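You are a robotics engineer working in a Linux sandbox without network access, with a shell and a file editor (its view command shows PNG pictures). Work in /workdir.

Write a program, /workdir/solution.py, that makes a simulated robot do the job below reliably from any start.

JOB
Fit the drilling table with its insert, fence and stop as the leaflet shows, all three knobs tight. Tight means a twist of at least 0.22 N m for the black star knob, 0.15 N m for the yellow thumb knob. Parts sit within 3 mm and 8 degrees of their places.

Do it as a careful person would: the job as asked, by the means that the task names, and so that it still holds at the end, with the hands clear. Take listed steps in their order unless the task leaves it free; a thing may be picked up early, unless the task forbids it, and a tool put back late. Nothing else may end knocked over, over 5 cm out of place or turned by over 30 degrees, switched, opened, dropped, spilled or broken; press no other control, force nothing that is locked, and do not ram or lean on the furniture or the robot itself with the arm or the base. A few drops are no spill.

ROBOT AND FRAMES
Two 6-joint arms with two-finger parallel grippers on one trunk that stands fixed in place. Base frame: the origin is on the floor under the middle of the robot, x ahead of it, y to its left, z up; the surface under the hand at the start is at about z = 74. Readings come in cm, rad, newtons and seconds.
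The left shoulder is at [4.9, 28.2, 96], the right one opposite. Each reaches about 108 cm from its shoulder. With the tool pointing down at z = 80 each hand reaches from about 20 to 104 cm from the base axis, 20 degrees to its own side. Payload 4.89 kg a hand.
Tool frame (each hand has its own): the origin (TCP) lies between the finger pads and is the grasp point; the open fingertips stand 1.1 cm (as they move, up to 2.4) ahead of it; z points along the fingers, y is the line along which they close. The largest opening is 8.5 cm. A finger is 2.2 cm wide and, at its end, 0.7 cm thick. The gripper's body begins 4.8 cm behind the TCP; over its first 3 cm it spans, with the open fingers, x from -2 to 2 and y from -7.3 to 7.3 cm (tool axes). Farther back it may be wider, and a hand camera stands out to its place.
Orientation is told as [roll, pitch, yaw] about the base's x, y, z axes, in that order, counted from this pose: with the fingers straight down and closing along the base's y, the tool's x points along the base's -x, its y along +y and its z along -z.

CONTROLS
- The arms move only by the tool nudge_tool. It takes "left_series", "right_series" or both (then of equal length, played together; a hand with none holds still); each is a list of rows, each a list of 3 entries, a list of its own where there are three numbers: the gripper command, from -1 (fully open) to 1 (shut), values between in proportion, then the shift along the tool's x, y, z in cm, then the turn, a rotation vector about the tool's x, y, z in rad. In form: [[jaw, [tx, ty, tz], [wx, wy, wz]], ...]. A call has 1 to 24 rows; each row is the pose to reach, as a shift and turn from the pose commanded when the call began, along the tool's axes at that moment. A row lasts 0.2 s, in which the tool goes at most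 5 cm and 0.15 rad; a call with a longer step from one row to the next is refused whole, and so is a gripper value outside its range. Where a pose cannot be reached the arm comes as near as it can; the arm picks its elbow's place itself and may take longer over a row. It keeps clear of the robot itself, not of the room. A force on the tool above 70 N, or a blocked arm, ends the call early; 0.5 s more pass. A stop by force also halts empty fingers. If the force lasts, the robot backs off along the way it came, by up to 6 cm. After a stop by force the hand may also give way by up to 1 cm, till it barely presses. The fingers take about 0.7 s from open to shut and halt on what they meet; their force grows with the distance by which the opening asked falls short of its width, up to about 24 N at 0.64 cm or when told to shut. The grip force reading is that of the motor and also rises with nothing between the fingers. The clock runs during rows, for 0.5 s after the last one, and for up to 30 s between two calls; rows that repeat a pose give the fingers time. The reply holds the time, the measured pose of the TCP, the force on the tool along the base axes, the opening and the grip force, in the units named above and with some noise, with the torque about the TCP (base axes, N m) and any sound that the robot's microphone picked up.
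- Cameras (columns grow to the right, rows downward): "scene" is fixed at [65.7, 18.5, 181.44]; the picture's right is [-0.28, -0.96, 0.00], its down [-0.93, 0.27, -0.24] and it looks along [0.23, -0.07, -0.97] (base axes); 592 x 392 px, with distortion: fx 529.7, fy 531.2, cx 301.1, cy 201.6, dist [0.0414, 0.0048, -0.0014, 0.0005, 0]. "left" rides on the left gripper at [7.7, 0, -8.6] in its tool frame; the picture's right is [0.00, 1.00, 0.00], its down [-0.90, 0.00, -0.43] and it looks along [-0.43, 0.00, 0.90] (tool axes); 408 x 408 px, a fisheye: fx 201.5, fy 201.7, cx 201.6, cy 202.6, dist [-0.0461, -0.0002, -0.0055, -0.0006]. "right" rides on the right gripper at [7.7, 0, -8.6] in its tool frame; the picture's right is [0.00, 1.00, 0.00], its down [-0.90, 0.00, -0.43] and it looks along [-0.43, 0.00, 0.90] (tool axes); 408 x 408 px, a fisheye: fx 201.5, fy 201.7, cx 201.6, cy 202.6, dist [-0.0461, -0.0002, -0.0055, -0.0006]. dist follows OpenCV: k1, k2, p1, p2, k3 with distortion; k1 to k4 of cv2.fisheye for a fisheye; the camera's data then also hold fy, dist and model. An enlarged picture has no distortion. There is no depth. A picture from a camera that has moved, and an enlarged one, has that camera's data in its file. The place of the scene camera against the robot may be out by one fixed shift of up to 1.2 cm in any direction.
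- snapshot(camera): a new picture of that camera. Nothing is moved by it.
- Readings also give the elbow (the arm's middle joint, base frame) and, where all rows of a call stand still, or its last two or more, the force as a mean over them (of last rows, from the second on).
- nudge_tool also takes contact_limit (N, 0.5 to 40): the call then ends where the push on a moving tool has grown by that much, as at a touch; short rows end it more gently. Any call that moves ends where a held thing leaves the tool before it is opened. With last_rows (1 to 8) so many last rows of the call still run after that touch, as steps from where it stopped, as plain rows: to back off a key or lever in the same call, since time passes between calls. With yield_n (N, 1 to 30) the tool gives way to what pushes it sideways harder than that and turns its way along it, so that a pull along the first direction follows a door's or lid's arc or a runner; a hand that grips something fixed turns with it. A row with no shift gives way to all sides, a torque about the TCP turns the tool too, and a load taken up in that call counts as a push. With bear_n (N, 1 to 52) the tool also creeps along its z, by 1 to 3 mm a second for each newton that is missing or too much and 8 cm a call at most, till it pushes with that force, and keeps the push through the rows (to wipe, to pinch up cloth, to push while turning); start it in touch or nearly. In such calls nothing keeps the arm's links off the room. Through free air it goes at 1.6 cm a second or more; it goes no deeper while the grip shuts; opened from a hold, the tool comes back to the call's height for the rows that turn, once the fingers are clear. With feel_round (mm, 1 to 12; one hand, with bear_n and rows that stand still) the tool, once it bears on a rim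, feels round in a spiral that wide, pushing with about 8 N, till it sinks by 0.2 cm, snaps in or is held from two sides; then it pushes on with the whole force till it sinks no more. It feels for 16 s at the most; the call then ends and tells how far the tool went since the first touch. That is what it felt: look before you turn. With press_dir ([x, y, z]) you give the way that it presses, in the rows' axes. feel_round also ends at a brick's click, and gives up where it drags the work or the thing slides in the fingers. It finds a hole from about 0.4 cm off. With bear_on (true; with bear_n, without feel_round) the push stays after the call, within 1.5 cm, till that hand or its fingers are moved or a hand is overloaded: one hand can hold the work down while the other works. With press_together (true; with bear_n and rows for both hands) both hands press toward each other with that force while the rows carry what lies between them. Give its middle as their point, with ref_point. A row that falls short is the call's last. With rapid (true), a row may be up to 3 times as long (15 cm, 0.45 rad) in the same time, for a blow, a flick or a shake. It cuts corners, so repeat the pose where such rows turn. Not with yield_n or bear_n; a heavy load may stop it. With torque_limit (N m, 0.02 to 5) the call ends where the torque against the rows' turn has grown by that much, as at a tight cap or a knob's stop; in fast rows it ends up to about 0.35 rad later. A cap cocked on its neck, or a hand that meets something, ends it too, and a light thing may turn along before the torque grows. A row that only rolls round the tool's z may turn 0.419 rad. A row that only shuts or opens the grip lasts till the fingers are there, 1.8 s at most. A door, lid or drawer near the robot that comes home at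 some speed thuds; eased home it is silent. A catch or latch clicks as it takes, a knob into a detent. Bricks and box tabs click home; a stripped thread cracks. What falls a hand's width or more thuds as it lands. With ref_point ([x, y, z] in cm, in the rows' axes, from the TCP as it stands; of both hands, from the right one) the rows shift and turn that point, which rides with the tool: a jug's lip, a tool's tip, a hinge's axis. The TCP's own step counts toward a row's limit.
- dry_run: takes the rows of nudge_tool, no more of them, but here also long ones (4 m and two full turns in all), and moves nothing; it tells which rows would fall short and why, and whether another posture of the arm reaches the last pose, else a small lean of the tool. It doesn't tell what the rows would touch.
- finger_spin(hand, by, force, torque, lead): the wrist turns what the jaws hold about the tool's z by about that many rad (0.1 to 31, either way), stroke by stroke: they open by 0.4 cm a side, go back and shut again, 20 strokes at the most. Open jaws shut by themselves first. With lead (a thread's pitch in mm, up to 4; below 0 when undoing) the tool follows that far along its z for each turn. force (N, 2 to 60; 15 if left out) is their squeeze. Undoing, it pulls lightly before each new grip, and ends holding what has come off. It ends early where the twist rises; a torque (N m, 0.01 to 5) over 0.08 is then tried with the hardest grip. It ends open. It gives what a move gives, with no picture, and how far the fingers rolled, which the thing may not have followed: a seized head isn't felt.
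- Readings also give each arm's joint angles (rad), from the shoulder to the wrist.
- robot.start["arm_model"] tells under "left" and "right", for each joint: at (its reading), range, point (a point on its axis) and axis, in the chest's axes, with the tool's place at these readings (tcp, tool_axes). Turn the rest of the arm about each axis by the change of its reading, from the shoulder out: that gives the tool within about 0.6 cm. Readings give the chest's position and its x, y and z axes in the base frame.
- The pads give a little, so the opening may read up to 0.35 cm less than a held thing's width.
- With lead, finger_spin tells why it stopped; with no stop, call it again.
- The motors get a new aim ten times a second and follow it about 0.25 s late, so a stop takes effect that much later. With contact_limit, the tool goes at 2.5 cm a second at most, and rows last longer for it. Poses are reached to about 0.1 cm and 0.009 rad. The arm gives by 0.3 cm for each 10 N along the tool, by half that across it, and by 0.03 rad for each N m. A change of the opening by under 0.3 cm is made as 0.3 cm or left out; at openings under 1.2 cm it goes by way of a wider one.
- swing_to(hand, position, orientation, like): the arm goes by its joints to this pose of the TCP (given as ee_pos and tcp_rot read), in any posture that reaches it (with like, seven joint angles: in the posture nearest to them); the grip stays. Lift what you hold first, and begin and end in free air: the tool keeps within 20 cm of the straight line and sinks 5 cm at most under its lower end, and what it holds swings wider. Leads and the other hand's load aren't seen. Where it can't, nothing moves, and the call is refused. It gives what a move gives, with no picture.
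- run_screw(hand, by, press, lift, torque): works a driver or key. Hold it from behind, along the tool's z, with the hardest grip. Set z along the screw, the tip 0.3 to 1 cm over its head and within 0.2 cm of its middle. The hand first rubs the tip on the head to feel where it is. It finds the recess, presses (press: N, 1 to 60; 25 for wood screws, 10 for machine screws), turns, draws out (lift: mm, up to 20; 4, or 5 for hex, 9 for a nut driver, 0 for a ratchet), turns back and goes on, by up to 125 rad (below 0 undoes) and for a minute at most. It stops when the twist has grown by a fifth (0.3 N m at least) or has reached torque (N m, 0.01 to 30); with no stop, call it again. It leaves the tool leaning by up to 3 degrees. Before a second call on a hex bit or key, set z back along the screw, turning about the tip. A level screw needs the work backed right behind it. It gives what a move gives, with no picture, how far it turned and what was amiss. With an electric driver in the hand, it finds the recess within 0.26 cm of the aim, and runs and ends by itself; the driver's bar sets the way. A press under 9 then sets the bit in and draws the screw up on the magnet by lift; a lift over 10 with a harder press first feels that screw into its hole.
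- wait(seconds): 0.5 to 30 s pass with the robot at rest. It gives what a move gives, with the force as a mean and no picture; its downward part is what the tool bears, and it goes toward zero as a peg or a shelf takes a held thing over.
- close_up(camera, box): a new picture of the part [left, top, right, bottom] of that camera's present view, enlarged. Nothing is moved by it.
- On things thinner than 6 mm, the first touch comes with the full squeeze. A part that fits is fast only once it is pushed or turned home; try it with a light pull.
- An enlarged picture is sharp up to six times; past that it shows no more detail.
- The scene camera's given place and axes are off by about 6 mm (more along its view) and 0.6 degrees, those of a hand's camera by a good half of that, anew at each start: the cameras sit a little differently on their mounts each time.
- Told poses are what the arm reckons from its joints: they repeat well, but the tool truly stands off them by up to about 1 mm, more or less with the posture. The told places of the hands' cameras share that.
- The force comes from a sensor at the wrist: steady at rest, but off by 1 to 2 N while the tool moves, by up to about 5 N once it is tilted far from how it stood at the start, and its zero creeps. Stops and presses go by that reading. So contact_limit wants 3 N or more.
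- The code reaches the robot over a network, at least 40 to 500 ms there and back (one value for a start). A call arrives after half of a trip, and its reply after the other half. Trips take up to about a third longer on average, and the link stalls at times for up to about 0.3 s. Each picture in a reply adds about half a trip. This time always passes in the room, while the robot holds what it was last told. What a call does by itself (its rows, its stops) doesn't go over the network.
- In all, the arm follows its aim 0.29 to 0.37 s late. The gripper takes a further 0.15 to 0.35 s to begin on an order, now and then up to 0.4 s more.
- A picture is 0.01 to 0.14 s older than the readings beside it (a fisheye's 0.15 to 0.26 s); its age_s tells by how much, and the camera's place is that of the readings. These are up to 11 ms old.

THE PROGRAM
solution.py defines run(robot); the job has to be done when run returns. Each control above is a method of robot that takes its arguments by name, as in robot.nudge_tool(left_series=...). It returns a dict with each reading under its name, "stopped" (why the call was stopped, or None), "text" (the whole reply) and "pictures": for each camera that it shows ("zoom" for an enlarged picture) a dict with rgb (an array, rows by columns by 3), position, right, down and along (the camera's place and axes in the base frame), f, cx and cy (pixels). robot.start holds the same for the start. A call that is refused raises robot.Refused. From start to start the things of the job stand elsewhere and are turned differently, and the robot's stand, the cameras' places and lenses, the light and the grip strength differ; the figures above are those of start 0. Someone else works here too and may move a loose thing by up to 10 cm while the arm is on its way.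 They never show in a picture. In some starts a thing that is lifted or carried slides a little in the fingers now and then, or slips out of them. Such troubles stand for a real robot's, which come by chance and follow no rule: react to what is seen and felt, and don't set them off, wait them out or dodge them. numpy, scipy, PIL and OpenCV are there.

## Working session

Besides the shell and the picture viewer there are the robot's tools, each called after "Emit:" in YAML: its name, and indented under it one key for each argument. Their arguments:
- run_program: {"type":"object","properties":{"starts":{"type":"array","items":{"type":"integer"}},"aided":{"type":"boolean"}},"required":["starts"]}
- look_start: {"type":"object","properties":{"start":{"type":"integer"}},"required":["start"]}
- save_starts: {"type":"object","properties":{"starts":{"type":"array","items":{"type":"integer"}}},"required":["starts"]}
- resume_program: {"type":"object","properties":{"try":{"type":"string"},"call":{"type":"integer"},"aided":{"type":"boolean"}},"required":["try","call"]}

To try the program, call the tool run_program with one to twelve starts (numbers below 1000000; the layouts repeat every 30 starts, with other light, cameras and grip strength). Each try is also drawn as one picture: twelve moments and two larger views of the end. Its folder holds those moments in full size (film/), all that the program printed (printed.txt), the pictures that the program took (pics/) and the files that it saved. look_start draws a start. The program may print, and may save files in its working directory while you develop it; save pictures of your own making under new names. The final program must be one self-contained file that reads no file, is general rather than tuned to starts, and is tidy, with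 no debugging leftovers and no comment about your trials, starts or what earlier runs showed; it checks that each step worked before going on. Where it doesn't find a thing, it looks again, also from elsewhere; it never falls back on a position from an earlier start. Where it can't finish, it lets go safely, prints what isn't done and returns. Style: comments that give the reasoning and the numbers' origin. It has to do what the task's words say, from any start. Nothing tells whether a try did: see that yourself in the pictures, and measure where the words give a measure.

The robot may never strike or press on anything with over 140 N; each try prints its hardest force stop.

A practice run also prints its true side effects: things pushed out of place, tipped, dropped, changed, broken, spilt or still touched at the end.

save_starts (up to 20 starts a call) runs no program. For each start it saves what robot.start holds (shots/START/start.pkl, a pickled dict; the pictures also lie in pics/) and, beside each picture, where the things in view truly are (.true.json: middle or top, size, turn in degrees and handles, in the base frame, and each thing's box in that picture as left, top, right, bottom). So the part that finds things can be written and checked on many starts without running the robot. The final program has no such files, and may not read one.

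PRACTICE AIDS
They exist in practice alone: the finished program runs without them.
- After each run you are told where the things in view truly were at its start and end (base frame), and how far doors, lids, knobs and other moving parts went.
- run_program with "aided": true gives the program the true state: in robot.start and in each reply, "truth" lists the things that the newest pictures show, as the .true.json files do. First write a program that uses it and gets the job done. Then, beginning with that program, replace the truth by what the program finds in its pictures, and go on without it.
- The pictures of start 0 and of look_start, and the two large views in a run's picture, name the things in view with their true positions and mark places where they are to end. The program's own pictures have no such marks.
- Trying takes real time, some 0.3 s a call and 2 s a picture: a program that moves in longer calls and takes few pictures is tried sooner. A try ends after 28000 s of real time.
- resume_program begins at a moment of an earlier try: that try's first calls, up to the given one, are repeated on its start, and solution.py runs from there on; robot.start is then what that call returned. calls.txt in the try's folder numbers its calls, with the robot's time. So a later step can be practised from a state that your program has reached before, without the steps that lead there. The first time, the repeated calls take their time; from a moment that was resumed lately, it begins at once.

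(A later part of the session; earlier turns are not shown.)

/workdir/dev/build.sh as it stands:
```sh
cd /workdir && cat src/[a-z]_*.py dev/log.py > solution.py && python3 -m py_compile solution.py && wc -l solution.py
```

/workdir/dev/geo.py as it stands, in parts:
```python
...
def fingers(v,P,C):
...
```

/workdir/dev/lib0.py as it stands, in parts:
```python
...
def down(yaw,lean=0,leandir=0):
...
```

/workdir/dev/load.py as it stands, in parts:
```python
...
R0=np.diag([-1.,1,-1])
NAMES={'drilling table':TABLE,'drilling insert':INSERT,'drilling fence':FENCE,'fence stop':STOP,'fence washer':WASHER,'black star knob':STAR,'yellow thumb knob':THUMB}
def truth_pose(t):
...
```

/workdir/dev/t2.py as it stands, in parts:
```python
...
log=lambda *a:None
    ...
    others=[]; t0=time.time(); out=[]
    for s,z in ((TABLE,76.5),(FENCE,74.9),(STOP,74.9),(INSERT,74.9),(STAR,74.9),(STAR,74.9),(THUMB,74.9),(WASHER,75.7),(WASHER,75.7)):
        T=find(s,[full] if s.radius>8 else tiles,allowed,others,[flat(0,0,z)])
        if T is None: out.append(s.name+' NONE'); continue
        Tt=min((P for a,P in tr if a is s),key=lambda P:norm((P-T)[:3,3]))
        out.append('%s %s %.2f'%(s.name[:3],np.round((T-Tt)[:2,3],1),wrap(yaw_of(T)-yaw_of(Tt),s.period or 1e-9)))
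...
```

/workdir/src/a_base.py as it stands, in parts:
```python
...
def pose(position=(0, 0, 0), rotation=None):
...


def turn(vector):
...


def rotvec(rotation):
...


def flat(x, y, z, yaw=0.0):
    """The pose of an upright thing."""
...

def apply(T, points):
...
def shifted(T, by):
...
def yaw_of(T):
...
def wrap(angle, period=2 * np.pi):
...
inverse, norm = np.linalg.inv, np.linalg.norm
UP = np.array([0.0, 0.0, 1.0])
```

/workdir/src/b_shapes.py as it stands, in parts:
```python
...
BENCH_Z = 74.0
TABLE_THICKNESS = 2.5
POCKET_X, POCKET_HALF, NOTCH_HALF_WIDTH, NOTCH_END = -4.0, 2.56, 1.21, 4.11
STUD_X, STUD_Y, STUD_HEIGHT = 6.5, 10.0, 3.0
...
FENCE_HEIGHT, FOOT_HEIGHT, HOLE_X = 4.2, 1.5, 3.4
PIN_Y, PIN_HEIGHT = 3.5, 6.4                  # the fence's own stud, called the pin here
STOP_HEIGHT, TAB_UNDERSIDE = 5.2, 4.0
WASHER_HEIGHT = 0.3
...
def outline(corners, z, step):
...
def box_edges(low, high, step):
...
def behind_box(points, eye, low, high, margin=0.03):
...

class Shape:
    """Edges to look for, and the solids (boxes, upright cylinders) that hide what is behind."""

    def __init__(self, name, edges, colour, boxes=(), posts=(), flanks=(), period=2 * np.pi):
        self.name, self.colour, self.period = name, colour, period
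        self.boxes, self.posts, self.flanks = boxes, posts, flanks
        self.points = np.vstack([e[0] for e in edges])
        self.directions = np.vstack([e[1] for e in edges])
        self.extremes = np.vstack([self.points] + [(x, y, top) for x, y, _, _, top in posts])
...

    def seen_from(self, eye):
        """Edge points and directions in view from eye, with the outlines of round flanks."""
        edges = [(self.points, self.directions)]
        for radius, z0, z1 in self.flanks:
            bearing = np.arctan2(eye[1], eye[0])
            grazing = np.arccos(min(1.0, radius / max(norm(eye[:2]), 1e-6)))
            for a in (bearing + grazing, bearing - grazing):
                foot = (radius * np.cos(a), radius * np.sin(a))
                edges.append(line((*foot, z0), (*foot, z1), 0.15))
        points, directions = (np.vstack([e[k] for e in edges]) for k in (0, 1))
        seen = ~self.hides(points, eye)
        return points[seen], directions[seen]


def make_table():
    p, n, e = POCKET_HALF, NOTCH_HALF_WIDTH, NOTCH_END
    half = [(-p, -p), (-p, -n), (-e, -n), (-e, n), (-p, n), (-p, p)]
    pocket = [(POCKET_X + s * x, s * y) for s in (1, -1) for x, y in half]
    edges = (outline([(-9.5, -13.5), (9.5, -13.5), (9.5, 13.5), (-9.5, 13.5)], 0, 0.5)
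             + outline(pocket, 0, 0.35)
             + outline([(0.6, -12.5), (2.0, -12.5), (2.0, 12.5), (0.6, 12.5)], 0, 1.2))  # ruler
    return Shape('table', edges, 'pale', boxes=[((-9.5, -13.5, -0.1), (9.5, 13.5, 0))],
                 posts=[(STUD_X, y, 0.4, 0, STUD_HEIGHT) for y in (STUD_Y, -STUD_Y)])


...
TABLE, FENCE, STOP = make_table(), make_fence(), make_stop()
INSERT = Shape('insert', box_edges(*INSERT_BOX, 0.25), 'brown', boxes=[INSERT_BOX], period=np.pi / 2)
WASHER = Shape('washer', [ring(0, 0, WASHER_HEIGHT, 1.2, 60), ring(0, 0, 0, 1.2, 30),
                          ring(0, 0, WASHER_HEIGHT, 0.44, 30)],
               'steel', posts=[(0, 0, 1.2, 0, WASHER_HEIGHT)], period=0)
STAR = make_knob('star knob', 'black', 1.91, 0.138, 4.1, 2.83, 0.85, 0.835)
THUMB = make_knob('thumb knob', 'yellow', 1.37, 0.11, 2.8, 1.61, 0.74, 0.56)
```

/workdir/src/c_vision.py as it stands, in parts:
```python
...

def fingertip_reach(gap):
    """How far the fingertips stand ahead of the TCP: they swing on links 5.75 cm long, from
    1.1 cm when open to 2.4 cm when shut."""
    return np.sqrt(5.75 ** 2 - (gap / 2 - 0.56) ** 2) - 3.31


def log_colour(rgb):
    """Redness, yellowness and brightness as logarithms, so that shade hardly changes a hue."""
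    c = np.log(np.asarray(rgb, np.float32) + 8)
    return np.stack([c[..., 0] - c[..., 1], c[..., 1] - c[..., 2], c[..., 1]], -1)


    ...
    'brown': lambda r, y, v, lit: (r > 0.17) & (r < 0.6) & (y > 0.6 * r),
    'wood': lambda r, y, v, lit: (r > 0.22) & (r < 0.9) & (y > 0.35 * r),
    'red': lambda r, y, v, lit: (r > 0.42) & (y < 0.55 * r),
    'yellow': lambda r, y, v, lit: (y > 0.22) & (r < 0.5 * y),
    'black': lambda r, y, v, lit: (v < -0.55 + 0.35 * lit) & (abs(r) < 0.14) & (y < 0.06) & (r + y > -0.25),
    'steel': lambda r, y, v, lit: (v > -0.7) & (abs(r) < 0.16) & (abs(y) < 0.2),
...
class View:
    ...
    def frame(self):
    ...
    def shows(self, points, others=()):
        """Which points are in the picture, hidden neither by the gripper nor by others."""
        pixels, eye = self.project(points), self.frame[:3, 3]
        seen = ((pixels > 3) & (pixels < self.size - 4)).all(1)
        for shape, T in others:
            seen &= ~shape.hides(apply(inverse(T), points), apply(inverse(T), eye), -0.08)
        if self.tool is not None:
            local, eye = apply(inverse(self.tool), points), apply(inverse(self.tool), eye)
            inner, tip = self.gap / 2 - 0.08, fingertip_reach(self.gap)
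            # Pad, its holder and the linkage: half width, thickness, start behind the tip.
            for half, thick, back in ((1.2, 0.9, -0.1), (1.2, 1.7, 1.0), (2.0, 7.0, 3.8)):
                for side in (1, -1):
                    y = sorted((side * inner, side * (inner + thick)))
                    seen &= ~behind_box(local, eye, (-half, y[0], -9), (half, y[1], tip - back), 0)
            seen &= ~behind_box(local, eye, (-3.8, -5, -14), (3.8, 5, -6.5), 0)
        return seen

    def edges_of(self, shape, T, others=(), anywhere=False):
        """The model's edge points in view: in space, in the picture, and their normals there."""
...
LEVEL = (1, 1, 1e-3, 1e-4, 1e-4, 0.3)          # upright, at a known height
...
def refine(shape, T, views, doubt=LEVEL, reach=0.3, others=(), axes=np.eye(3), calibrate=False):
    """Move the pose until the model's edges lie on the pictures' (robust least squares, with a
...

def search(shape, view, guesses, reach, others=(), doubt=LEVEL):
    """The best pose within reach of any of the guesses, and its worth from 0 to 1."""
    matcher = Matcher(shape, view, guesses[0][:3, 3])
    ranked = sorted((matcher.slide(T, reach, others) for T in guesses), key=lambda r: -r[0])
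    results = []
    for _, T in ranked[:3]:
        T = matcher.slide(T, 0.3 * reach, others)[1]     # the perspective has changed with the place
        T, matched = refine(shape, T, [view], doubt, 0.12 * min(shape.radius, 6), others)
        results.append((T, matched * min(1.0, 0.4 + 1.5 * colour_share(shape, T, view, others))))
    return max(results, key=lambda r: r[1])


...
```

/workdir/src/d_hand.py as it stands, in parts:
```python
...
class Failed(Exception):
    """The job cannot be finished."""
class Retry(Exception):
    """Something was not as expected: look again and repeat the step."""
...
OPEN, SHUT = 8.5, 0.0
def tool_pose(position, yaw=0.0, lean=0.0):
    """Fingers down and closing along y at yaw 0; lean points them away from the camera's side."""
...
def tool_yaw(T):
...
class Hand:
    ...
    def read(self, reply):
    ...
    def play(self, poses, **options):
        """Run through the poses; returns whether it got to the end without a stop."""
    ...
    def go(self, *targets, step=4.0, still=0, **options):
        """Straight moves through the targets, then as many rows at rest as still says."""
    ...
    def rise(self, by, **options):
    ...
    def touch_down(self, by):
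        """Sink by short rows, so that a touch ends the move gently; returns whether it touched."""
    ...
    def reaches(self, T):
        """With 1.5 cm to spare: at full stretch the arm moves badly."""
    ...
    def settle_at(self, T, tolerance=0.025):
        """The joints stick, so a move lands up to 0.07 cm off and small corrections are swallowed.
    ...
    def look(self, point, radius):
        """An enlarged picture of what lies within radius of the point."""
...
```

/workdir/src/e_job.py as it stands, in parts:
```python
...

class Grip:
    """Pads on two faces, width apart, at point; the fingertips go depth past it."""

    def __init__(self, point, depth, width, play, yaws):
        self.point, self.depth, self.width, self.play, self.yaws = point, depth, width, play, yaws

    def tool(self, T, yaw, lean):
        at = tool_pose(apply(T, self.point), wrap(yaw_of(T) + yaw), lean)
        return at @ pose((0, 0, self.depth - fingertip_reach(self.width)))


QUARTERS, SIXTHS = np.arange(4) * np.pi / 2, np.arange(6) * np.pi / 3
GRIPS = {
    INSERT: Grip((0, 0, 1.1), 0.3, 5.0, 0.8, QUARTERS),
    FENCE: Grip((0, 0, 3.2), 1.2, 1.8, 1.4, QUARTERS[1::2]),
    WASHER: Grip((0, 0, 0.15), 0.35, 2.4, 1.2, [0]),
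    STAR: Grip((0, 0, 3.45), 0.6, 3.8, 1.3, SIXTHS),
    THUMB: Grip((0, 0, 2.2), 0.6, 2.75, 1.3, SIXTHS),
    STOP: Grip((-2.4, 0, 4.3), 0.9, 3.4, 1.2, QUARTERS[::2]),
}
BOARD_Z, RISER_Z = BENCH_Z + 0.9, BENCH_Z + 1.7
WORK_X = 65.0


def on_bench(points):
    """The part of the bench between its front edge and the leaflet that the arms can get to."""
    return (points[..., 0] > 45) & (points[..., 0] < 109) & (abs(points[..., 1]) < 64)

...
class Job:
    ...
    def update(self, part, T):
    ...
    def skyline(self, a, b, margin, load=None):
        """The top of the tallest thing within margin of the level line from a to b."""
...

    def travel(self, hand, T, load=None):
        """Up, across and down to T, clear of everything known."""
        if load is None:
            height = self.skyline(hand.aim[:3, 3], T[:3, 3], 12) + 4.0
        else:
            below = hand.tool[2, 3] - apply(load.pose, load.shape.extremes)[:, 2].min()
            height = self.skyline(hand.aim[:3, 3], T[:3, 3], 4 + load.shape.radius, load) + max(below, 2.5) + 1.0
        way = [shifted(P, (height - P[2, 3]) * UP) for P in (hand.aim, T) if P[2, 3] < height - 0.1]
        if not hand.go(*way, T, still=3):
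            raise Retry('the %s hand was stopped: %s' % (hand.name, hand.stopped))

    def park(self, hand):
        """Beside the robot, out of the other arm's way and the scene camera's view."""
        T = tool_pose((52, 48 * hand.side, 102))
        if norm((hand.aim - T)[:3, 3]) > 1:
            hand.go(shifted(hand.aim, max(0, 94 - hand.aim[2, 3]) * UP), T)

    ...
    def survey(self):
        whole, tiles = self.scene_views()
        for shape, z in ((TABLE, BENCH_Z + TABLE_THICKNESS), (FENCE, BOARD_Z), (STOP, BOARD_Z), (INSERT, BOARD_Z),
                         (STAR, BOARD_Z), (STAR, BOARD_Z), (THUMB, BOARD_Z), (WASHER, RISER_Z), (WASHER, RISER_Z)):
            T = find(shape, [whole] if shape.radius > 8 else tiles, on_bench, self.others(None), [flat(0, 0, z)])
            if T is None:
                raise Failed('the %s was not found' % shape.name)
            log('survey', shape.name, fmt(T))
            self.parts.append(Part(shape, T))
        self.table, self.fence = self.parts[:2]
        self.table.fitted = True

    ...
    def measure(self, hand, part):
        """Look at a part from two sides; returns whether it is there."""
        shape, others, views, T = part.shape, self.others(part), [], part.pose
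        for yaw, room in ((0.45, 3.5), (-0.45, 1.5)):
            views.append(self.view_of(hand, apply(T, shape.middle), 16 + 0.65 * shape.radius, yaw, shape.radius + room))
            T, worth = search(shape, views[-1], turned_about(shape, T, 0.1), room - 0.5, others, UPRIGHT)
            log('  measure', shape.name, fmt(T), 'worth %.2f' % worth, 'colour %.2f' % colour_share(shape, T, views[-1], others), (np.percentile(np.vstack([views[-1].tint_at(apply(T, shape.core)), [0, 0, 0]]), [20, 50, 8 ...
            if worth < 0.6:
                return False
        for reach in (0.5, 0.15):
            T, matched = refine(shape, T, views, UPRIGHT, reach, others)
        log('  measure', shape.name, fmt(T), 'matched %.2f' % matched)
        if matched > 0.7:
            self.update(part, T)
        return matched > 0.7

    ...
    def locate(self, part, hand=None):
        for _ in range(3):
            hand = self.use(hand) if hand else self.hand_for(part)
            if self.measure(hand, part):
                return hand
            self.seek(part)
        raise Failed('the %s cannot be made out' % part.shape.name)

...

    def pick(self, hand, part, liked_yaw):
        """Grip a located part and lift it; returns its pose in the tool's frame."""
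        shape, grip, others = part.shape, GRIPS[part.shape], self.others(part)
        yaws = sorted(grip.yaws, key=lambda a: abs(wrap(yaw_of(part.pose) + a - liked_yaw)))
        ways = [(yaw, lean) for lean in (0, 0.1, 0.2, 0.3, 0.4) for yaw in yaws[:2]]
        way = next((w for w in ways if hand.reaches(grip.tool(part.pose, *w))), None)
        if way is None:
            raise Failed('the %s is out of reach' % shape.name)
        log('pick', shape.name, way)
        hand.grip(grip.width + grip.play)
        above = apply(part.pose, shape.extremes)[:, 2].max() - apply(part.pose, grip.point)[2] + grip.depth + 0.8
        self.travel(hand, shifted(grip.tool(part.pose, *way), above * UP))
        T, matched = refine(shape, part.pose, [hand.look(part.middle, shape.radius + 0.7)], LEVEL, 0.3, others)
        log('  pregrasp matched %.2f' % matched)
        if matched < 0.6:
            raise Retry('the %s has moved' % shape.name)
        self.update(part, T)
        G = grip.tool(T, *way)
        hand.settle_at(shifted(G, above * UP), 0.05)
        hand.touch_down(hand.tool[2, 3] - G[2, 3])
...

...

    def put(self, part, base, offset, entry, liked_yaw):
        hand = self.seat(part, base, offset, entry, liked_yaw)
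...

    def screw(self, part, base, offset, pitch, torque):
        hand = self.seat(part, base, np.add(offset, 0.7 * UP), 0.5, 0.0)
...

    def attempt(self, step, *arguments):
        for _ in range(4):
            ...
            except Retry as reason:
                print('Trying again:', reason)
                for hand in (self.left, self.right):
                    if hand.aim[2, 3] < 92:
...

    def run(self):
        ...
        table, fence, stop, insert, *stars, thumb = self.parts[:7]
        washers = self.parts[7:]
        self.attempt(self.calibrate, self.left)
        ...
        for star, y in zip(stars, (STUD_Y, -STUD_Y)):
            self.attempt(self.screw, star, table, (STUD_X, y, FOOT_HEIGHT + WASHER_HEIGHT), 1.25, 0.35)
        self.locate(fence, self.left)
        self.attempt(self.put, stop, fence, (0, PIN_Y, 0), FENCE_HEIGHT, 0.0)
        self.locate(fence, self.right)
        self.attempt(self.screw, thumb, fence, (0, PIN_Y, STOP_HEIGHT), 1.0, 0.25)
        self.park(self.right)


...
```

```bash
cd /workdir && python3 - <<'EOF'
s=open('src/c_vision.py').read()
s=s.replace("def search(shape, view, guesses, reach, others=(), doubt=LEVEL):","def search(shape, view, guesses, reach, others=(), doubt=LEVEL, axes=np.eye(3)):")
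s=s.replace("0.12 * min(shape.radius, 6), others)","0.12 * min(shape.radius, 6), others, axes)")
s=s.replace("    'black':","    'blue': lambda r, y, v, lit: (r + y < -0.17) & (r < -0.06),\n    'black':")
s=s.replace("(r > 0.22) & (r < 0.9) & (y > 0.35 * r)","(r > 0.16) & (r < 0.9) & (y > 0.35 * r)")
a=s.index("def fingertip_reach"); b=s.index("def log_colour")
s=s[:a]+s[b:]
a=s.index("            inner, tip = self.gap"); b=s.index("        return seen\n\n    def edges_of")
s=s[:a]+"            for box in gripper_boxes(self.gap)[:-1]:\n                seen &= ~behind_box(local, eye, *box, -0.08)\n"+s[b:]
open('src/c_vision.py','w').write(s)

s=open('src/b_shapes.py').read()
s=s.replace('''    def seen_from(self''','''    def distance(self, points):
        """From points in the shape's frame to its solids; below zero inside."""
        gaps = [box_distance(points, *box) for box in self.boxes]
        for x, y, radius, z0, z1 in self.posts:
            polar = np.c_[norm(points[:, :2] - (x, y), axis=1), points[:, 2]]
            gaps.append(box_distance(polar, (-radius, z0), (radius, z1)))
        return np.min(gaps, axis=0)

    def seen_from(self''')
s=s.replace('''class Shape:''','''def box_distance(points, low, high):
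    beyond = np.maximum(low - points, points - high)
    return norm(np.maximum(beyond, 0), axis=1) + np.minimum(beyond.max(1), 0)


class Shape:''')
s=s.replace("boxes=[((-9.5, -13.5, -0.1), (9.5, 13.5, 0))]","boxes=[((-9.5, -13.5, -TABLE_THICKNESS), (9.5, 13.5, 0))]")
s+='''BOARD = Shape('board', outline([(-8, -14), (8, -14), (8, 14), (-8, 14)], 0, 0.5), 'blue',
              boxes=[((-8, -14, -BOARD_THICKNESS), (8, 14, 0))], period=np.pi)


def fingertip_reach(gap):
    """How far the fingertips stand ahead of the TCP: they swing on links 5.75 cm long, from
    1.1 cm when open to 2.4 cm when shut."""
    return np.sqrt(5.75 ** 2 - (gap / 2 - 0.56) ** 2) - 3.31


def gripper_boxes(gap):
    """The hand in its tool frame, as seen and as felt on the pocket's walls: on each side the tip,
    the pad's holder and the linkage; then the body up to the wrist, and last the camera."""
    boxes, tip = [], fingertip_reach(gap)
    for half_width, thickness, front, back in ((1.1, 0.7, tip, tip - 0.6), (1.15, 1.4, tip - 0.6, tip - 3.9),
                                               (2.0, 3.1, tip - 3.9, -7.8)):
        for side in (1, -1):
            y = sorted((side * gap / 2, side * (gap / 2 + thickness)))
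            boxes.append(((-half_width, y[0], back), (half_width, y[1], front)))
    return boxes + [((-2, -4, -7.8), (2, 4, -4.8)), ((-4.2, -4.5, -19), (4.2, 4.5, -7.5)), ((4, -3, -13), (10.5, 3, -7.2))]
'''
s=s.replace("TABLE_THICKNESS = 2.5\n","TABLE_THICKNESS, BOARD_THICKNESS = 2.5, 0.9\n")
s=s.replace("STOP_HEIGHT, TAB_UNDERSIDE = 5.2, 4.0","STOP_HEIGHT, TAB_UNDERSIDE = 5.2, 4.0          # the tab rests on the wall, the block hangs free")
open('src/b_shapes.py','w').write(s)

s=open('src/e_job.py').read()
a=s.index("class Grip:"); b=s.index("BOARD_Z, RISER_Z")
s=s[:a]+'''class Grip:
    """Pads on two faces, width apart, about a point of the part; the fingertips go depth past it.
    Its yaw is the tool's in the part's frame, and play is how much wider the fingers come down."""

    def __init__(self, point, yaw, depth, width, play):
        self.point, self.yaw, self.depth, self.width, self.play = point, yaw, depth, width, play

    def tool(self, T, lean):
        return T @ tool_pose(self.point, self.yaw, lean) @ pose((0, 0, self.depth - fingertip_reach(self.width)))


def turns(count, first=0.0):
    return first + np.arange(count) * 2 * np.pi / count


# Grips are as deep as the part's place allows, since a part may slide in the fingers. The insert
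# is best taken along the pocket's notches; across them, the fingers must leave its lower half free.
GRIPS = {
    INSERT: [Grip((0, 0, 0.8), yaw, 0.55, 5.0, 0.7) for yaw in turns(2, np.pi / 2)]
            + [Grip((0, 0, 1.0), yaw, 0.35, 5.0, 0.7) for yaw in turns(2)],
    FENCE: [Grip((0, 0, 3.0), yaw, 1.2, 1.8, 1.2) for yaw in turns(2, np.pi / 2)],
    WASHER: [Grip((0, 0, 0.15), yaw, 0.65, 2.4, 1.0) for yaw in turns(8)],
    STAR: [Grip((0, 0, 3.45), yaw, 1.6, 3.8, 1.0) for yaw in turns(6)],
    THUMB: [Grip((0, 0, 2.2), yaw, 1.4, 2.75, 1.0) for yaw in turns(6)],
    STOP: [Grip((-2.4, 0, 4.2), yaw, 1.0, 3.4, 1.0) for yaw in turns(2)],
}
'''+s[b:]
s=s.replace("BOARD_Z, RISER_Z = BENCH_Z + 0.9, BENCH_Z + 1.7","BOARD_Z, RISER_Z = BENCH_Z + BOARD_THICKNESS, BENCH_Z + 1.7")
s=s.replace('''    def travel(self''','''    def clearance(self, T, opening, part):
        """The least distance from the hand at T to the bench and to all things but the part."""
        boxes = gripper_boxes(opening)
        points = apply(T, np.vstack([edge[0] for box in boxes for edge in box_edges(*box, 0.7)]))
        gaps = [points[:, 2].min() - BENCH_Z]
        for shape, P in self.others(part):
            if norm((P - T)[:3, 3]) < shape.radius + 22:
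                local = apply(inverse(T) @ P, shape.extremes)
                gaps += [shape.distance(apply(inverse(P), points)).min()] + [box_distance(local, *b).min() for b in boxes]
        return min(gaps)

    def travel(self''')
a=s.index("        if load is None:\n            height"); b=s.index("    def park")
s=s[:a]+'''        a, b = hand.aim[:3, 3], T[:3, 3]
        if load is None:
            height = self.skyline(a, b, 12) + 4.0
        else:
            below = hand.tool[2, 3] - apply(load.pose, load.shape.extremes)[:, 2].min()
            height = self.skyline(a, b, 4 + load.shape.radius, load) + max(below, 2.5) + 1.5
        start, end = (shifted(P, max(height - P[2, 3], 0) * UP) for P in (hand.aim, T))
        guarded = end[2, 3] > T[2, 3] + 0.5          # down among things, which may have been moved
        arrived = hand.go(*[start] * int(start[2, 3] > a[2]), end if guarded else T, still=0 if guarded else 3)
        if not (arrived and (not guarded or hand.go(T, step=0.5, still=2, contact_limit=7))):
            raise Retry('the %s hand was stopped on its way' % hand.name)

'''+s[b:]
s=s.replace("(WASHER, RISER_Z), (WASHER, RISER_Z)):","(WASHER, RISER_Z), (WASHER, RISER_Z),\n                         (BOARD, BOARD_Z), (BOARD, BOARD_Z)):")
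s=s.replace("washers = self.parts[7:]","washers = self.parts[7:9]")
a=s.index("    def pick(self"); b=s.index("    def put(self")
s=s[:a]+'''    def choose_grip(self, hand, part, liked_yaw):
        """The grip with the least lean and turn that is clear of other things and in reach."""
        ways = []
        for grip in GRIPS[part.shape]:
            for lean in (0, 0.1, 0.2, 0.3, 0.4):
                G = grip.tool(part.pose, lean)
                ways.append((abs(wrap(tool_yaw(G) - liked_yaw)) + 2 * lean + (abs(tool_yaw(G)) > 2.3) * 9, grip, lean))
        for room in (0.25, 0.1):
            for cost, grip, lean in sorted(ways, key=lambda w: w[0]):
                G = grip.tool(part.pose, lean)
                # Fingertips may come near what the part rests on, so they count from 0.6 cm higher.
                if cost < 9 and self.clearance(shifted(G, 0.6 * UP), grip.width + grip.play, part) > room and hand.reaches(G):
                    return grip, lean
        raise Failed('there is no way to grip the %s' % part.shape.name)

    def pick(self, hand, part, liked_yaw):
        """Grip a located part and lift it; returns its pose in the tool's frame."""
        shape, others = part.shape, self.others(part)
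        grip, lean = self.choose_grip(hand, part, liked_yaw)
        log('pick', shape.name, 'yaw %.2f' % grip.yaw, lean)
        hand.grip(grip.width + grip.play)
        above = apply(part.pose, shape.extremes)[:, 2].max() - apply(part.pose, grip.point)[2] + grip.depth + 0.8
        self.travel(hand, shifted(grip.tool(part.pose, lean), above * UP))
        T, matched = refine(shape, part.pose, [hand.look(part.middle, shape.radius + 0.7)], LEVEL, 0.3, others)
        log('  pregrasp matched %.2f' % matched)
        if matched < 0.6:
            raise Retry('the %s has moved' % shape.name)
        self.update(part, T)
        G = grip.tool(T, lean)
        hand.settle_at(shifted(G, above * UP), 0.06)
        if hand.touch_down(hand.tool[2, 3] - G[2, 3]):
            hand.rise(0.05)
        log('  down to', '%.2f' % (hand.tool[2, 3] - G[2, 3]))
        if hand.tool[2, 3] > G[2, 3] + grip.depth + 0.05:
            raise Retry('the fingers met something above the %s' % shape.name)
        hand.grip(SHUT)
        if abs(hand.gap - grip.width) > 0.35:
            raise Retry('the fingers closed to %.1f cm on the %s' % (hand.gap, shape.name))
        held = inverse(hand.tool) @ T
        hand.rise(1.5, still=3)
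        return self.check_hold(hand, part, held)

    def check_hold(self, hand, part, held):
        """Look how the part sits in the fingers now: it can slide and turn between the pads."""
        shape, T, axes = part.shape, hand.tool @ held, hand.tool[:3, :3]
        part.pose = T
        if hand.gap < 1.2:
            raise Retry('the %s slipped out of the fingers' % shape.name)
        view = hand.look(part.middle, shape.radius + 1.2)
        fits = [refine(shape, T, [view], (0.3, 0.1, 0.1, 0.03, 0.1, 0.03), 0.25, axes=axes)]
        if fits[0][1] < 0.93 or norm((fits[0][0] - T)[:3, 3]) > 0.15:
            pivot = pose((0, 0, fingertip_reach(hand.gap) - 1))
            guesses = [hand.tool @ pivot @ pose((0, 0, slide), turn((0, swing, 0))) @ inverse(pivot) @ held
                       for slide in (0, 0.4, 0.8, 1.2) for swing in np.linspace(-0.4, 0.4, 17 if shape is FENCE else 7)]
            doubt = (0.5, 0.2, 0.5, 0.02, 0.2, 0.02)
            T = search(shape, view, guesses, 1.2, (), doubt, axes)[0]
            T, matched = refine(shape, T, [view], doubt, 0.15, axes=axes)
            log('  hold fits %.2f %.2f' % (fits[0][1], matched))
            fits.append((T, matched - 0.04))
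        part.pose, matched = max(fits, key=lambda fit: fit[1])
        new = inverse(hand.tool) @ part.pose
        log('  hold', shape.name, np.round((new - held)[:3, 3], 2), np.round(rotvec(new[:3, :3] @ held[:3, :3].T), 3), 'matched %.2f' % matched)
        return new

    def seat(self, part, base, offset, entry, liked_yaw):
        """Bring the part to offset on base, coming straight down from entry cm above that."""
        shape = part.shape
        hand = self.locate(part)
        held = self.pick(hand, part, liked_yaw)
        came = yaw_of(part.pose)

        def over(height):
            goal = base.pose @ pose(np.add(offset, height * UP))
            if shape in (WASHER, STAR, THUMB):
                askew = wrap(liked_yaw - tool_yaw(goal @ inverse(held)))
            else:
                askew = shape.period * round(wrap(came - yaw_of(goal)) / shape.period)
            return goal @ flat(0, 0, 0, askew) @ inverse(held)

        self.travel(hand, over(entry + 1.5), part)
        T, matched = refine(base.shape, base.pose, [hand.look(base.middle, 20)], LEVEL, 0.4, self.others(base))
        log('  base matched %.2f' % matched, np.round((T - base.pose)[:3, 3], 2), '%.3f' % (yaw_of(T) - yaw_of(base.pose)))
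        held = self.check_hold(hand, part, held)
        hand.settle_at(over(entry + 0.4))
        hand.touch_down(entry + 0.6)
        left = hand.tool[2, 3] - over(0)[2, 3]
        log('  lowered', shape.name, 'left %.2f' % left, np.round((hand.tool - over(0))[:2, 3], 3))
        if left > entry - 0.3 - 0.3 * (entry > 1):
            hand.play([hand.aim] * 4, bear_n=8)
            left = hand.tool[2, 3] - over(0)[2, 3]
            log('  pushed', shape.name, 'left %.2f' % left, np.round((hand.tool - over(0))[:2, 3], 3))
        if left > entry - 0.3:
            hand.play([hand.aim] * 3, bear_n=8, feel_round=3, press_dir=(-hand.tool[2, :3]).tolist())
            log('  felt', hand.stopped, 'left %.2f' % (hand.tool[2, 3] - over(0)[2, 3]))
        part.pose = hand.tool @ held
        hand.grip(hand.gap + (0.4 if shape is INSERT else 0.8))
        return hand

'''+s[b:]
a=s.index("    def screw(self"); b=s.index("    def attempt")
s=s[:a]+'''    def screw(self, part, base, offset, travel, lead_in, pitch, torque):
        hand = self.seat(part, base, np.add(offset, travel * UP), lead_in, 0.0)
        hand.rise(4)
        part.pose = flat(*apply(base.pose, offset) + travel * UP, yaw_of(part.pose))
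        part.fitted = True
        self.locate(base, hand)

'''+s[b:]
s=s.replace("WASHER_HEIGHT), 1.25, 0.35)","WASHER_HEIGHT), 0.7, 0.5, 1.25, 0.35)")
s=s.replace("(0, PIN_Y, 0), FENCE_HEIGHT, 0.0)","(0, PIN_Y, FENCE_HEIGHT - TAB_UNDERSIDE), TAB_UNDERSIDE, 0.0)")
s=s.replace("(0, PIN_Y, STOP_HEIGHT), 1.0, 0.25)","(0, PIN_Y, FENCE_HEIGHT - TAB_UNDERSIDE + STOP_HEIGHT), 0.6, 0.4, 1.0, 0.25)")
s=s.replace("        self.measure(hand, part)\n        log('PUT'","        part.shape is INSERT or self.measure(hand, part)\n        log('PUT'")
a=s.index(", 'colour %.2f' % colour_share"); b=s.index("\n",a)
s=s[:a]+")"+s[b:]
s=s.replace("                print('Trying again:', reason)\n","                print('Trying again:', reason)\n")
s=s.replace("""        if not (arrived and (not guarded or hand.go(T, step=0.5, still=2, contact_limit=7))):
""","""        if not (arrived and (not guarded or hand.go(T, step=0.5, still=2, contact_limit=7))):
            if load:
                load.pose = shifted(load.pose, hand.tool[:3, 3] - a)
                load.pose[2, 3] = BOARD_Z
""")
open('src/e_job.py','w').write(s)
EOF
sed -i 's/for s,z in ((TABLE,76.5),/for s,z in ((TABLE,76.5),/; s/(WASHER,75.7),(WASHER,75.7)):/(WASHER,75.7),(WASHER,75.7),(BOARD,74.9),(BOARD,74.9)):/' dev/t2.py
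sed -i "s/'yellow thumb knob':THUMB}/'yellow thumb knob':THUMB,'knob board':BOARD,'fence board':BOARD}/" dev/load.py
sed -i "s/        Tt=min((P for a,P in tr if a is s),key=lambda P:norm((P-T)\[:3,3\]))/        Tt=min([P for a,P in tr if a is s] or [np.eye(4)],key=lambda P:norm((P-T)[:3,3]))/" dev/t2.py
python3 dev/t2.py | cut -c1-40,230-; sh dev/build.sh
```

```text
3 3.2s tab [0.5 0.4] -0.00 | fen [0.7 0.boa [88.8 39.4] 0.06
5 3.2s tab [-0.   0.2] -0.00 | fen [0.2 ] -0.00 | boa [91.9 40.7] -0.11
8 6.6s tab [ 1.1 -0.3] 0.00 | fen [ 0.9  board NONE
12 3.4s tab [-0.1  0.8] -0.01 | fen [-0..8 -21.8] 0.00 | boa [91.5 41.6] 0.24
16 5.9s tab [-0.7  0.3] -0.00 | fen [-0.1.9 -22.3] -0.04 | board NONE
17 3.9s tab [-0.  -1.2] -0.01 | fen [ 0. 92.9 -23.8] 0.00 | boa [91. 39.] 0.02
1064 solution.py
```

```bash
cd /workdir; ls; ls src dev runs; wc -l src/*.py dev/*; cat dev/build.sh; cat dev/log.py
```

```text
__pycache__
dev
pics
runs
shots
solution.py
src
start0
dev:
build.sh
e1.py
e2.py
e3.py
e4.py
e5.py
e6.py
e7.py
geo.py
geo2.py
geo3.py
lib0.py
load.py
log.py
mont.py
show.sh
t1.py
t2.py
t3.py
tab.pkl
x1.py
x2.py

runs:
002_start0
003_start0
004_start0
005_start0
006_start0
007_start0
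008_start0
009_start0
010_start0
011_start12
011_start16
011_start17
011_start3
011_start5
011_start8
012_start0
013_start0
014_start0
015_start0
016_start0
017_start0
018_start0
019_start0
020_start1

src:
a_base.py
b_shapes.py
c_vision.py
d_hand.py
e_job.py
   66 src/a_base.py
  183 src/b_shapes.py
  275 src/c_vision.py
  128 src/d_hand.py
  389 src/e_job.py
    1 dev/build.sh
   23 dev/e1.py
   32 dev/e2.py
   31 dev/e3.py
   17 dev/e4.py
   27 dev/e5.py
   23 dev/e6.py
   14 dev/e7.py
  119 dev/geo.py
   33 dev/geo2.py
   30 dev/geo3.py
   62 dev/lib0.py
   22 dev/load.py
   23 dev/log.py
   12 dev/mont.py
    1 dev/show.sh
   25 dev/t1.py
   18 dev/t2.py
   17 dev/t3.py
   18 dev/tab.pkl
  101 dev/x1.py
   24 dev/x2.py
 1714 total
cd /workdir && cat src/[a-z]_*.py dev/log.py > solution.py && python3 -m py_compile solution.py && wc -l solution.py


def log(*a): print(*a, flush=True)
def fmt(T): return '%s yaw %.3f tilt %.3f'%(np.round(T[:3,3],2),yaw_of(T),tilt_of(T))


class Watch:
    """dev only: reports changes in the truth"""
    def __init__(s, robot):
        s.robot, s.start, s.known, s.n = robot, robot.start, [], 0
        s.see(robot.start)
    def see(s, r):
        for t in [t for t in r.get('truth') or [] if 'centre' in t]:
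            key=(t['name'],np.array(t['centre']),t.get('tilt',0))
            if not any(k[0]==key[0] and norm(k[1]-key[1])<0.25 and abs(k[2]-key[2])<2 for k in s.known):
                s.known.append(key)
                if s.n: log('   TRUTH #%d'%s.n,t['name'],t['centre'],t.get('yaw'),t.get('tilt',0))
    def __getattr__(s, name):
        def call(**k):
            r=getattr(s.robot,name)(**k); s.n+=1; s.see(r)
            if r.get('stopped') and 'as much as was asked' not in r['stopped']: log('   STOP #%d'%s.n,name,r['stopped'])
            return r
        return call
```

```bash
cd /workdir; cat src/a_base.py src/b_shapes.py
```

```text
"""Fit the drilling table as its leaflet shows.

Order of the leaflet: insert, fence, two washers, two star knobs, stop, thumb knob.

An upright hand cannot reach the table's studs where the table stands, so the table is drawn
nearer first and slid back at the end. Every thing is found by fitting a model of its edges to
enlarged pictures: roughly with the scene camera, then finely with the camera of the hand that
handles it, and once more in the fingers just before it is fitted.

Lengths are in cm, angles in rad, poses are 4 x 4 matrices in the base frame.
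"""
import cv2
import numpy as np
from scipy.linalg import block_diag
from scipy.spatial.transform import Rotation


# ------------------------------------------------------------------------------------ poses

def pose(position=(0, 0, 0), rotation=None):
    T = np.eye(4)
    T[:3, 3] = position
    if rotation is not None:
        T[:3, :3] = rotation
    return T


def turn(vector):
    return Rotation.from_rotvec(vector).as_matrix()


def rotvec(rotation):
    return Rotation.from_matrix(rotation).as_rotvec()


def flat(x, y, z, yaw=0.0):
    """The pose of an upright thing."""
    return pose((x, y, z), turn((0, 0, yaw)))


def apply(T, points):
    return np.asarray(points, float) @ T[:3, :3].T + T[:3, 3]


def shifted(T, by):
    return pose(T[:3, 3] + by, T[:3, :3])


def yaw_of(T):
    return np.arctan2(T[1, 0] - T[0, 1], T[0, 0] + T[1, 1])


def tilt_of(T):
    return np.arccos(np.clip(T[2, 2], -1, 1))


def wrap(angle, period=2 * np.pi):
    return (angle + period / 2) % period - period / 2


def unit(v):
    return v / np.maximum(np.linalg.norm(v, axis=-1, keepdims=True), 1e-9)


inverse, norm = np.linalg.inv, np.linalg.norm
UP = np.array([0.0, 0.0, 1.0])


# ----------------------------------------------------------------------------------- models
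# All sizes were measured by fitting these same models to close pictures from many sides. A
# thing's x points away from the robot and its y to the left when it stands as in the leaflet.

BENCH_Z = 74.0
TABLE_THICKNESS, BOARD_THICKNESS = 2.5, 0.9
POCKET_X, POCKET_HALF, NOTCH_HALF_WIDTH, NOTCH_END = -4.0, 2.56, 1.21, 4.11
STUD_X, STUD_Y, STUD_HEIGHT = 6.5, 10.0, 3.0
INSERT_HEIGHT = 1.4
FENCE_HEIGHT, FOOT_HEIGHT, HOLE_X = 4.2, 1.5, 3.4
PIN_Y, PIN_HEIGHT = 3.5, 6.4                  # the fence's own stud, called the pin here
STOP_HEIGHT, TAB_UNDERSIDE = 5.2, 4.0          # the tab rests on the wall, the block hangs free
WASHER_HEIGHT = 0.3


def line(a, b, step):
    """Points and directions along an edge, short of its rounded corners."""
    a, b = np.array(a, float), np.array(b, float)
    n = int(np.clip(norm(b - a) / step, 3, 30))
    along = 0.06 + 0.88 * (np.arange(n) + 0.5) / n
    return a + along[:, None] * (b - a), np.tile(unit(b - a), (n, 1))


def outline(corners, z, step):
    return [line((*a, z), (*b, z), step) for a, b in zip(corners, corners[1:] + corners[:1])]


def ring(x, y, z, radius, n, lobe=0.0):
    """A circle, or with lobe the six-lobed rim of a knob (one lobe on the x axis)."""
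    def at(a):
        r = radius + lobe * np.cos(6 * a)
        return np.c_[x + r * np.cos(a), y + r * np.sin(a), np.full(n, z)]
    a = np.arange(n) * 2 * np.pi / n
    return at(a), unit(at(a + 1e-3) - at(a - 1e-3))


def box_edges(low, high, step):
    corners = [(low[0], low[1]), (high[0], low[1]), (high[0], high[1]), (low[0], high[1])]
    return (outline(corners, low[2], step) + outline(corners, high[2], step)
            + [line((*c, low[2]), (*c, high[2]), step) for c in corners])


def behind_box(points, eye, low, high, margin=0.03):
    ray = eye - points
    ray = np.where(abs(ray) < 1e-9, 1e-9, ray)
    a, b = (np.add(low, margin) - points) / ray, (np.subtract(high, margin) - points) / ray
    enter, leave = np.minimum(a, b).max(1), np.maximum(a, b).min(1)
    return (enter < leave) & (leave > 0) & (enter < 1)


def behind_post(points, eye, x, y, radius, z0, z1, margin=0.03):
    ray = eye - points
    ray = np.where(abs(ray) < 1e-9, 1e-9, ray)
    a, b = (z0 + margin - points[:, 2]) / ray[:, 2], (z1 - margin - points[:, 2]) / ray[:, 2]
    enter, leave = np.maximum(np.minimum(a, b), 0), np.minimum(np.maximum(a, b), 1)
    start, across = points[:, :2] - (x, y), ray[:, :2]
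    nearest = np.clip(-(start * across).sum(1) / (across ** 2).sum(1), enter, leave)
    return (enter < leave) & (norm(start + nearest[:, None] * across, axis=1) < radius - margin)


def box_distance(points, low, high):
    beyond = np.maximum(low - points, points - high)
    return norm(np.maximum(beyond, 0), axis=1) + np.minimum(beyond.max(1), 0)


class Shape:
    """Edges to look for, and the solids (boxes, upright cylinders) that hide what is behind."""

    def __init__(self, name, edges, colour, boxes=(), posts=(), flanks=(), period=2 * np.pi):
        self.name, self.colour, self.period = name, colour, period
        self.boxes, self.posts, self.flanks = boxes, posts, flanks
        self.points = np.vstack([e[0] for e in edges])
        self.directions = np.vstack([e[1] for e in edges])
        self.extremes = np.vstack([self.points] + [(x, y, top) for x, y, _, _, top in posts])
        low, high = self.points.min(0), self.points.max(0)
        self.middle, self.radius = (low + high) / 2, norm(high - low) / 2
        # Points inside the solids: in a picture they must have the thing's colour.
        share = np.random.default_rng(0).uniform(0.12, 0.88, (40, 3))
        circle = np.c_[np.cos(np.arange(24) * 2.4), np.sin(np.arange(24) * 2.4)]
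        self.core = np.vstack(
            [a + share * np.subtract(b, a) for a, b in boxes]
            + [np.c_[(x, y) + 0.7 * r * circle, z0 + share[:24, 2] * (z1 - z0)]
               for x, y, r, z0, z1 in posts if r > 0.5])

    def hides(self, points, eye, margin=0.03):
        hidden = np.zeros(len(points), bool)
        for box in self.boxes:
            hidden |= behind_box(points, eye, *box, margin)
        for post in self.posts:
            hidden |= behind_post(points, eye, *post, margin)
        return hidden

    def distance(self, points):
        """From points in the shape's frame to its solids; below zero inside."""
        gaps = [box_distance(points, *box) for box in self.boxes]
        for x, y, radius, z0, z1 in self.posts:
            polar = np.c_[norm(points[:, :2] - (x, y), axis=1), points[:, 2]]
            gaps.append(box_distance(polar, (-radius, z0), (radius, z1)))
        return np.min(gaps, axis=0)

    def seen_from(self, eye):
        """Edge points and directions in view from eye, with the outlines of round flanks."""
        edges = [(self.points, self.directions)]
        for radius, z0, z1 in self.flanks:
            bearing = np.arctan2(eye[1], eye[0])
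            grazing = np.arccos(min(1.0, radius / max(norm(eye[:2]), 1e-6)))
            for a in (bearing + grazing, bearing - grazing):
                foot = (radius * np.cos(a), radius * np.sin(a))
                edges.append(line((*foot, z0), (*foot, z1), 0.15))
        points, directions = (np.vstack([e[k] for e in edges]) for k in (0, 1))
        seen = ~self.hides(points, eye)
        return points[seen], directions[seen]


def make_table():
    p, n, e = POCKET_HALF, NOTCH_HALF_WIDTH, NOTCH_END
    half = [(-p, -p), (-p, -n), (-e, -n), (-e, n), (-p, n), (-p, p)]
    pocket = [(POCKET_X + s * x, s * y) for s in (1, -1) for x, y in half]
    edges = (outline([(-9.5, -13.5), (9.5, -13.5), (9.5, 13.5), (-9.5, 13.5)], 0, 0.5)
             + outline(pocket, 0, 0.35)
             + outline([(0.6, -12.5), (2.0, -12.5), (2.0, 12.5), (0.6, 12.5)], 0, 1.2))  # ruler
    return Shape('table', edges, 'pale', boxes=[((-9.5, -13.5, -TABLE_THICKNESS), (9.5, 13.5, 0))],
                 posts=[(STUD_X, y, 0.4, 0, STUD_HEIGHT) for y in (STUD_Y, -STUD_Y)])


def make_fence():
    wall = (-0.88, -12.5, 0), (0.88, 12.5, FENCE_HEIGHT)
    foot = (0, -12.5, 0), (5.4, 12.5, FOOT_HEIGHT)
    edges = (box_edges(*wall, 0.4) + box_edges((0.88, -12.5, 0), foot[1], 0.5)
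             + [ring(HOLE_X, y, FOOT_HEIGHT, 0.46, 20) for y in (STUD_Y, -STUD_Y)])
    return Shape('fence', edges, 'wood', boxes=[wall, foot],
                 posts=[(0, PIN_Y, 0.3, FENCE_HEIGHT, PIN_HEIGHT)])


def make_stop():
    """Its origin is on the axis of its hole, level with the underside of its block."""
    block = (-3.35, -1.69, 0), (-0.93, 1.69, STOP_HEIGHT)
    tab = (-1.5, -1.69, TAB_UNDERSIDE), (1.08, 1.69, STOP_HEIGHT)
    edges = (box_edges(*block, 0.3) + box_edges((-0.93, -1.69, TAB_UNDERSIDE), tab[1], 0.3)
             + [ring(0, 0, STOP_HEIGHT, 0.367, 28)])
    return Shape('stop', edges, 'red', boxes=[block, tab])


def make_knob(name, colour, radius, lobe, height, neck, hub, cap):
    bevel = 0.05
    edges = [ring(0, 0, height - bevel, radius, 72, lobe), ring(0, 0, neck + bevel, radius, 72, lobe),
             ring(0, 0, 0, hub, 36), ring(0, 0, height, cap, 36)]
    knob = Shape(name, edges, colour, flanks=[(hub, 0, neck)], period=np.pi / 3,
                 posts=[(0, 0, hub, 0, neck), (0, 0, radius - lobe / 2, neck + bevel, height - bevel)])
    knob.height, knob.neck = height, neck
    return knob


INSERT_BOX = (-2.49, -2.49, 0), (2.49, 2.49, INSERT_HEIGHT - 0.03)
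TABLE, FENCE, STOP = make_table(), make_fence(), make_stop()
INSERT = Shape('insert', box_edges(*INSERT_BOX, 0.25), 'brown', boxes=[INSERT_BOX], period=np.pi / 2)
WASHER = Shape('washer', [ring(0, 0, WASHER_HEIGHT, 1.2, 60), ring(0, 0, 0, 1.2, 30),
                          ring(0, 0, WASHER_HEIGHT, 0.44, 30)],
               'steel', posts=[(0, 0, 1.2, 0, WASHER_HEIGHT)], period=0)
STAR = make_knob('star knob', 'black', 1.91, 0.138, 4.1, 2.83, 0.85, 0.835)
THUMB = make_knob('thumb knob', 'yellow', 1.37, 0.11, 2.8, 1.61, 0.74, 0.56)
BOARD = Shape('board', outline([(-8, -14), (8, -14), (8, 14), (-8, 14)], 0, 0.5), 'blue',
              boxes=[((-8, -14, -BOARD_THICKNESS), (8, 14, 0))], period=np.pi)


def fingertip_reach(gap):
    """How far the fingertips stand ahead of the TCP: they swing on links 5.75 cm long, from
    1.1 cm when open to 2.4 cm when shut."""
    return np.sqrt(5.75 ** 2 - (gap / 2 - 0.56) ** 2) - 3.31


def gripper_boxes(gap):
    """The hand in its tool frame, as seen and as felt on the pocket's walls: on each side the tip,
    the pad's holder and the linkage; then the body up to the wrist, and last the camera."""
    boxes, tip = [], fingertip_reach(gap)
    for half_width, thickness, front, back in ((1.1, 0.7, tip, tip - 0.6), (1.15, 1.4, tip - 0.6, tip - 3.9),
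                                               (2.0, 3.1, tip - 3.9, -7.8)):
        for side in (1, -1):
            y = sorted((side * gap / 2, side * (gap / 2 + thickness)))
            boxes.append(((-half_width, y[0], back), (half_width, y[1], front)))
    return boxes + [((-2, -4, -7.8), (2, 4, -4.8)), ((-4.2, -4.5, -19), (4.2, 4.5, -7.5)), ((4, -3, -13), (10.5, 3, -7.2))]
```

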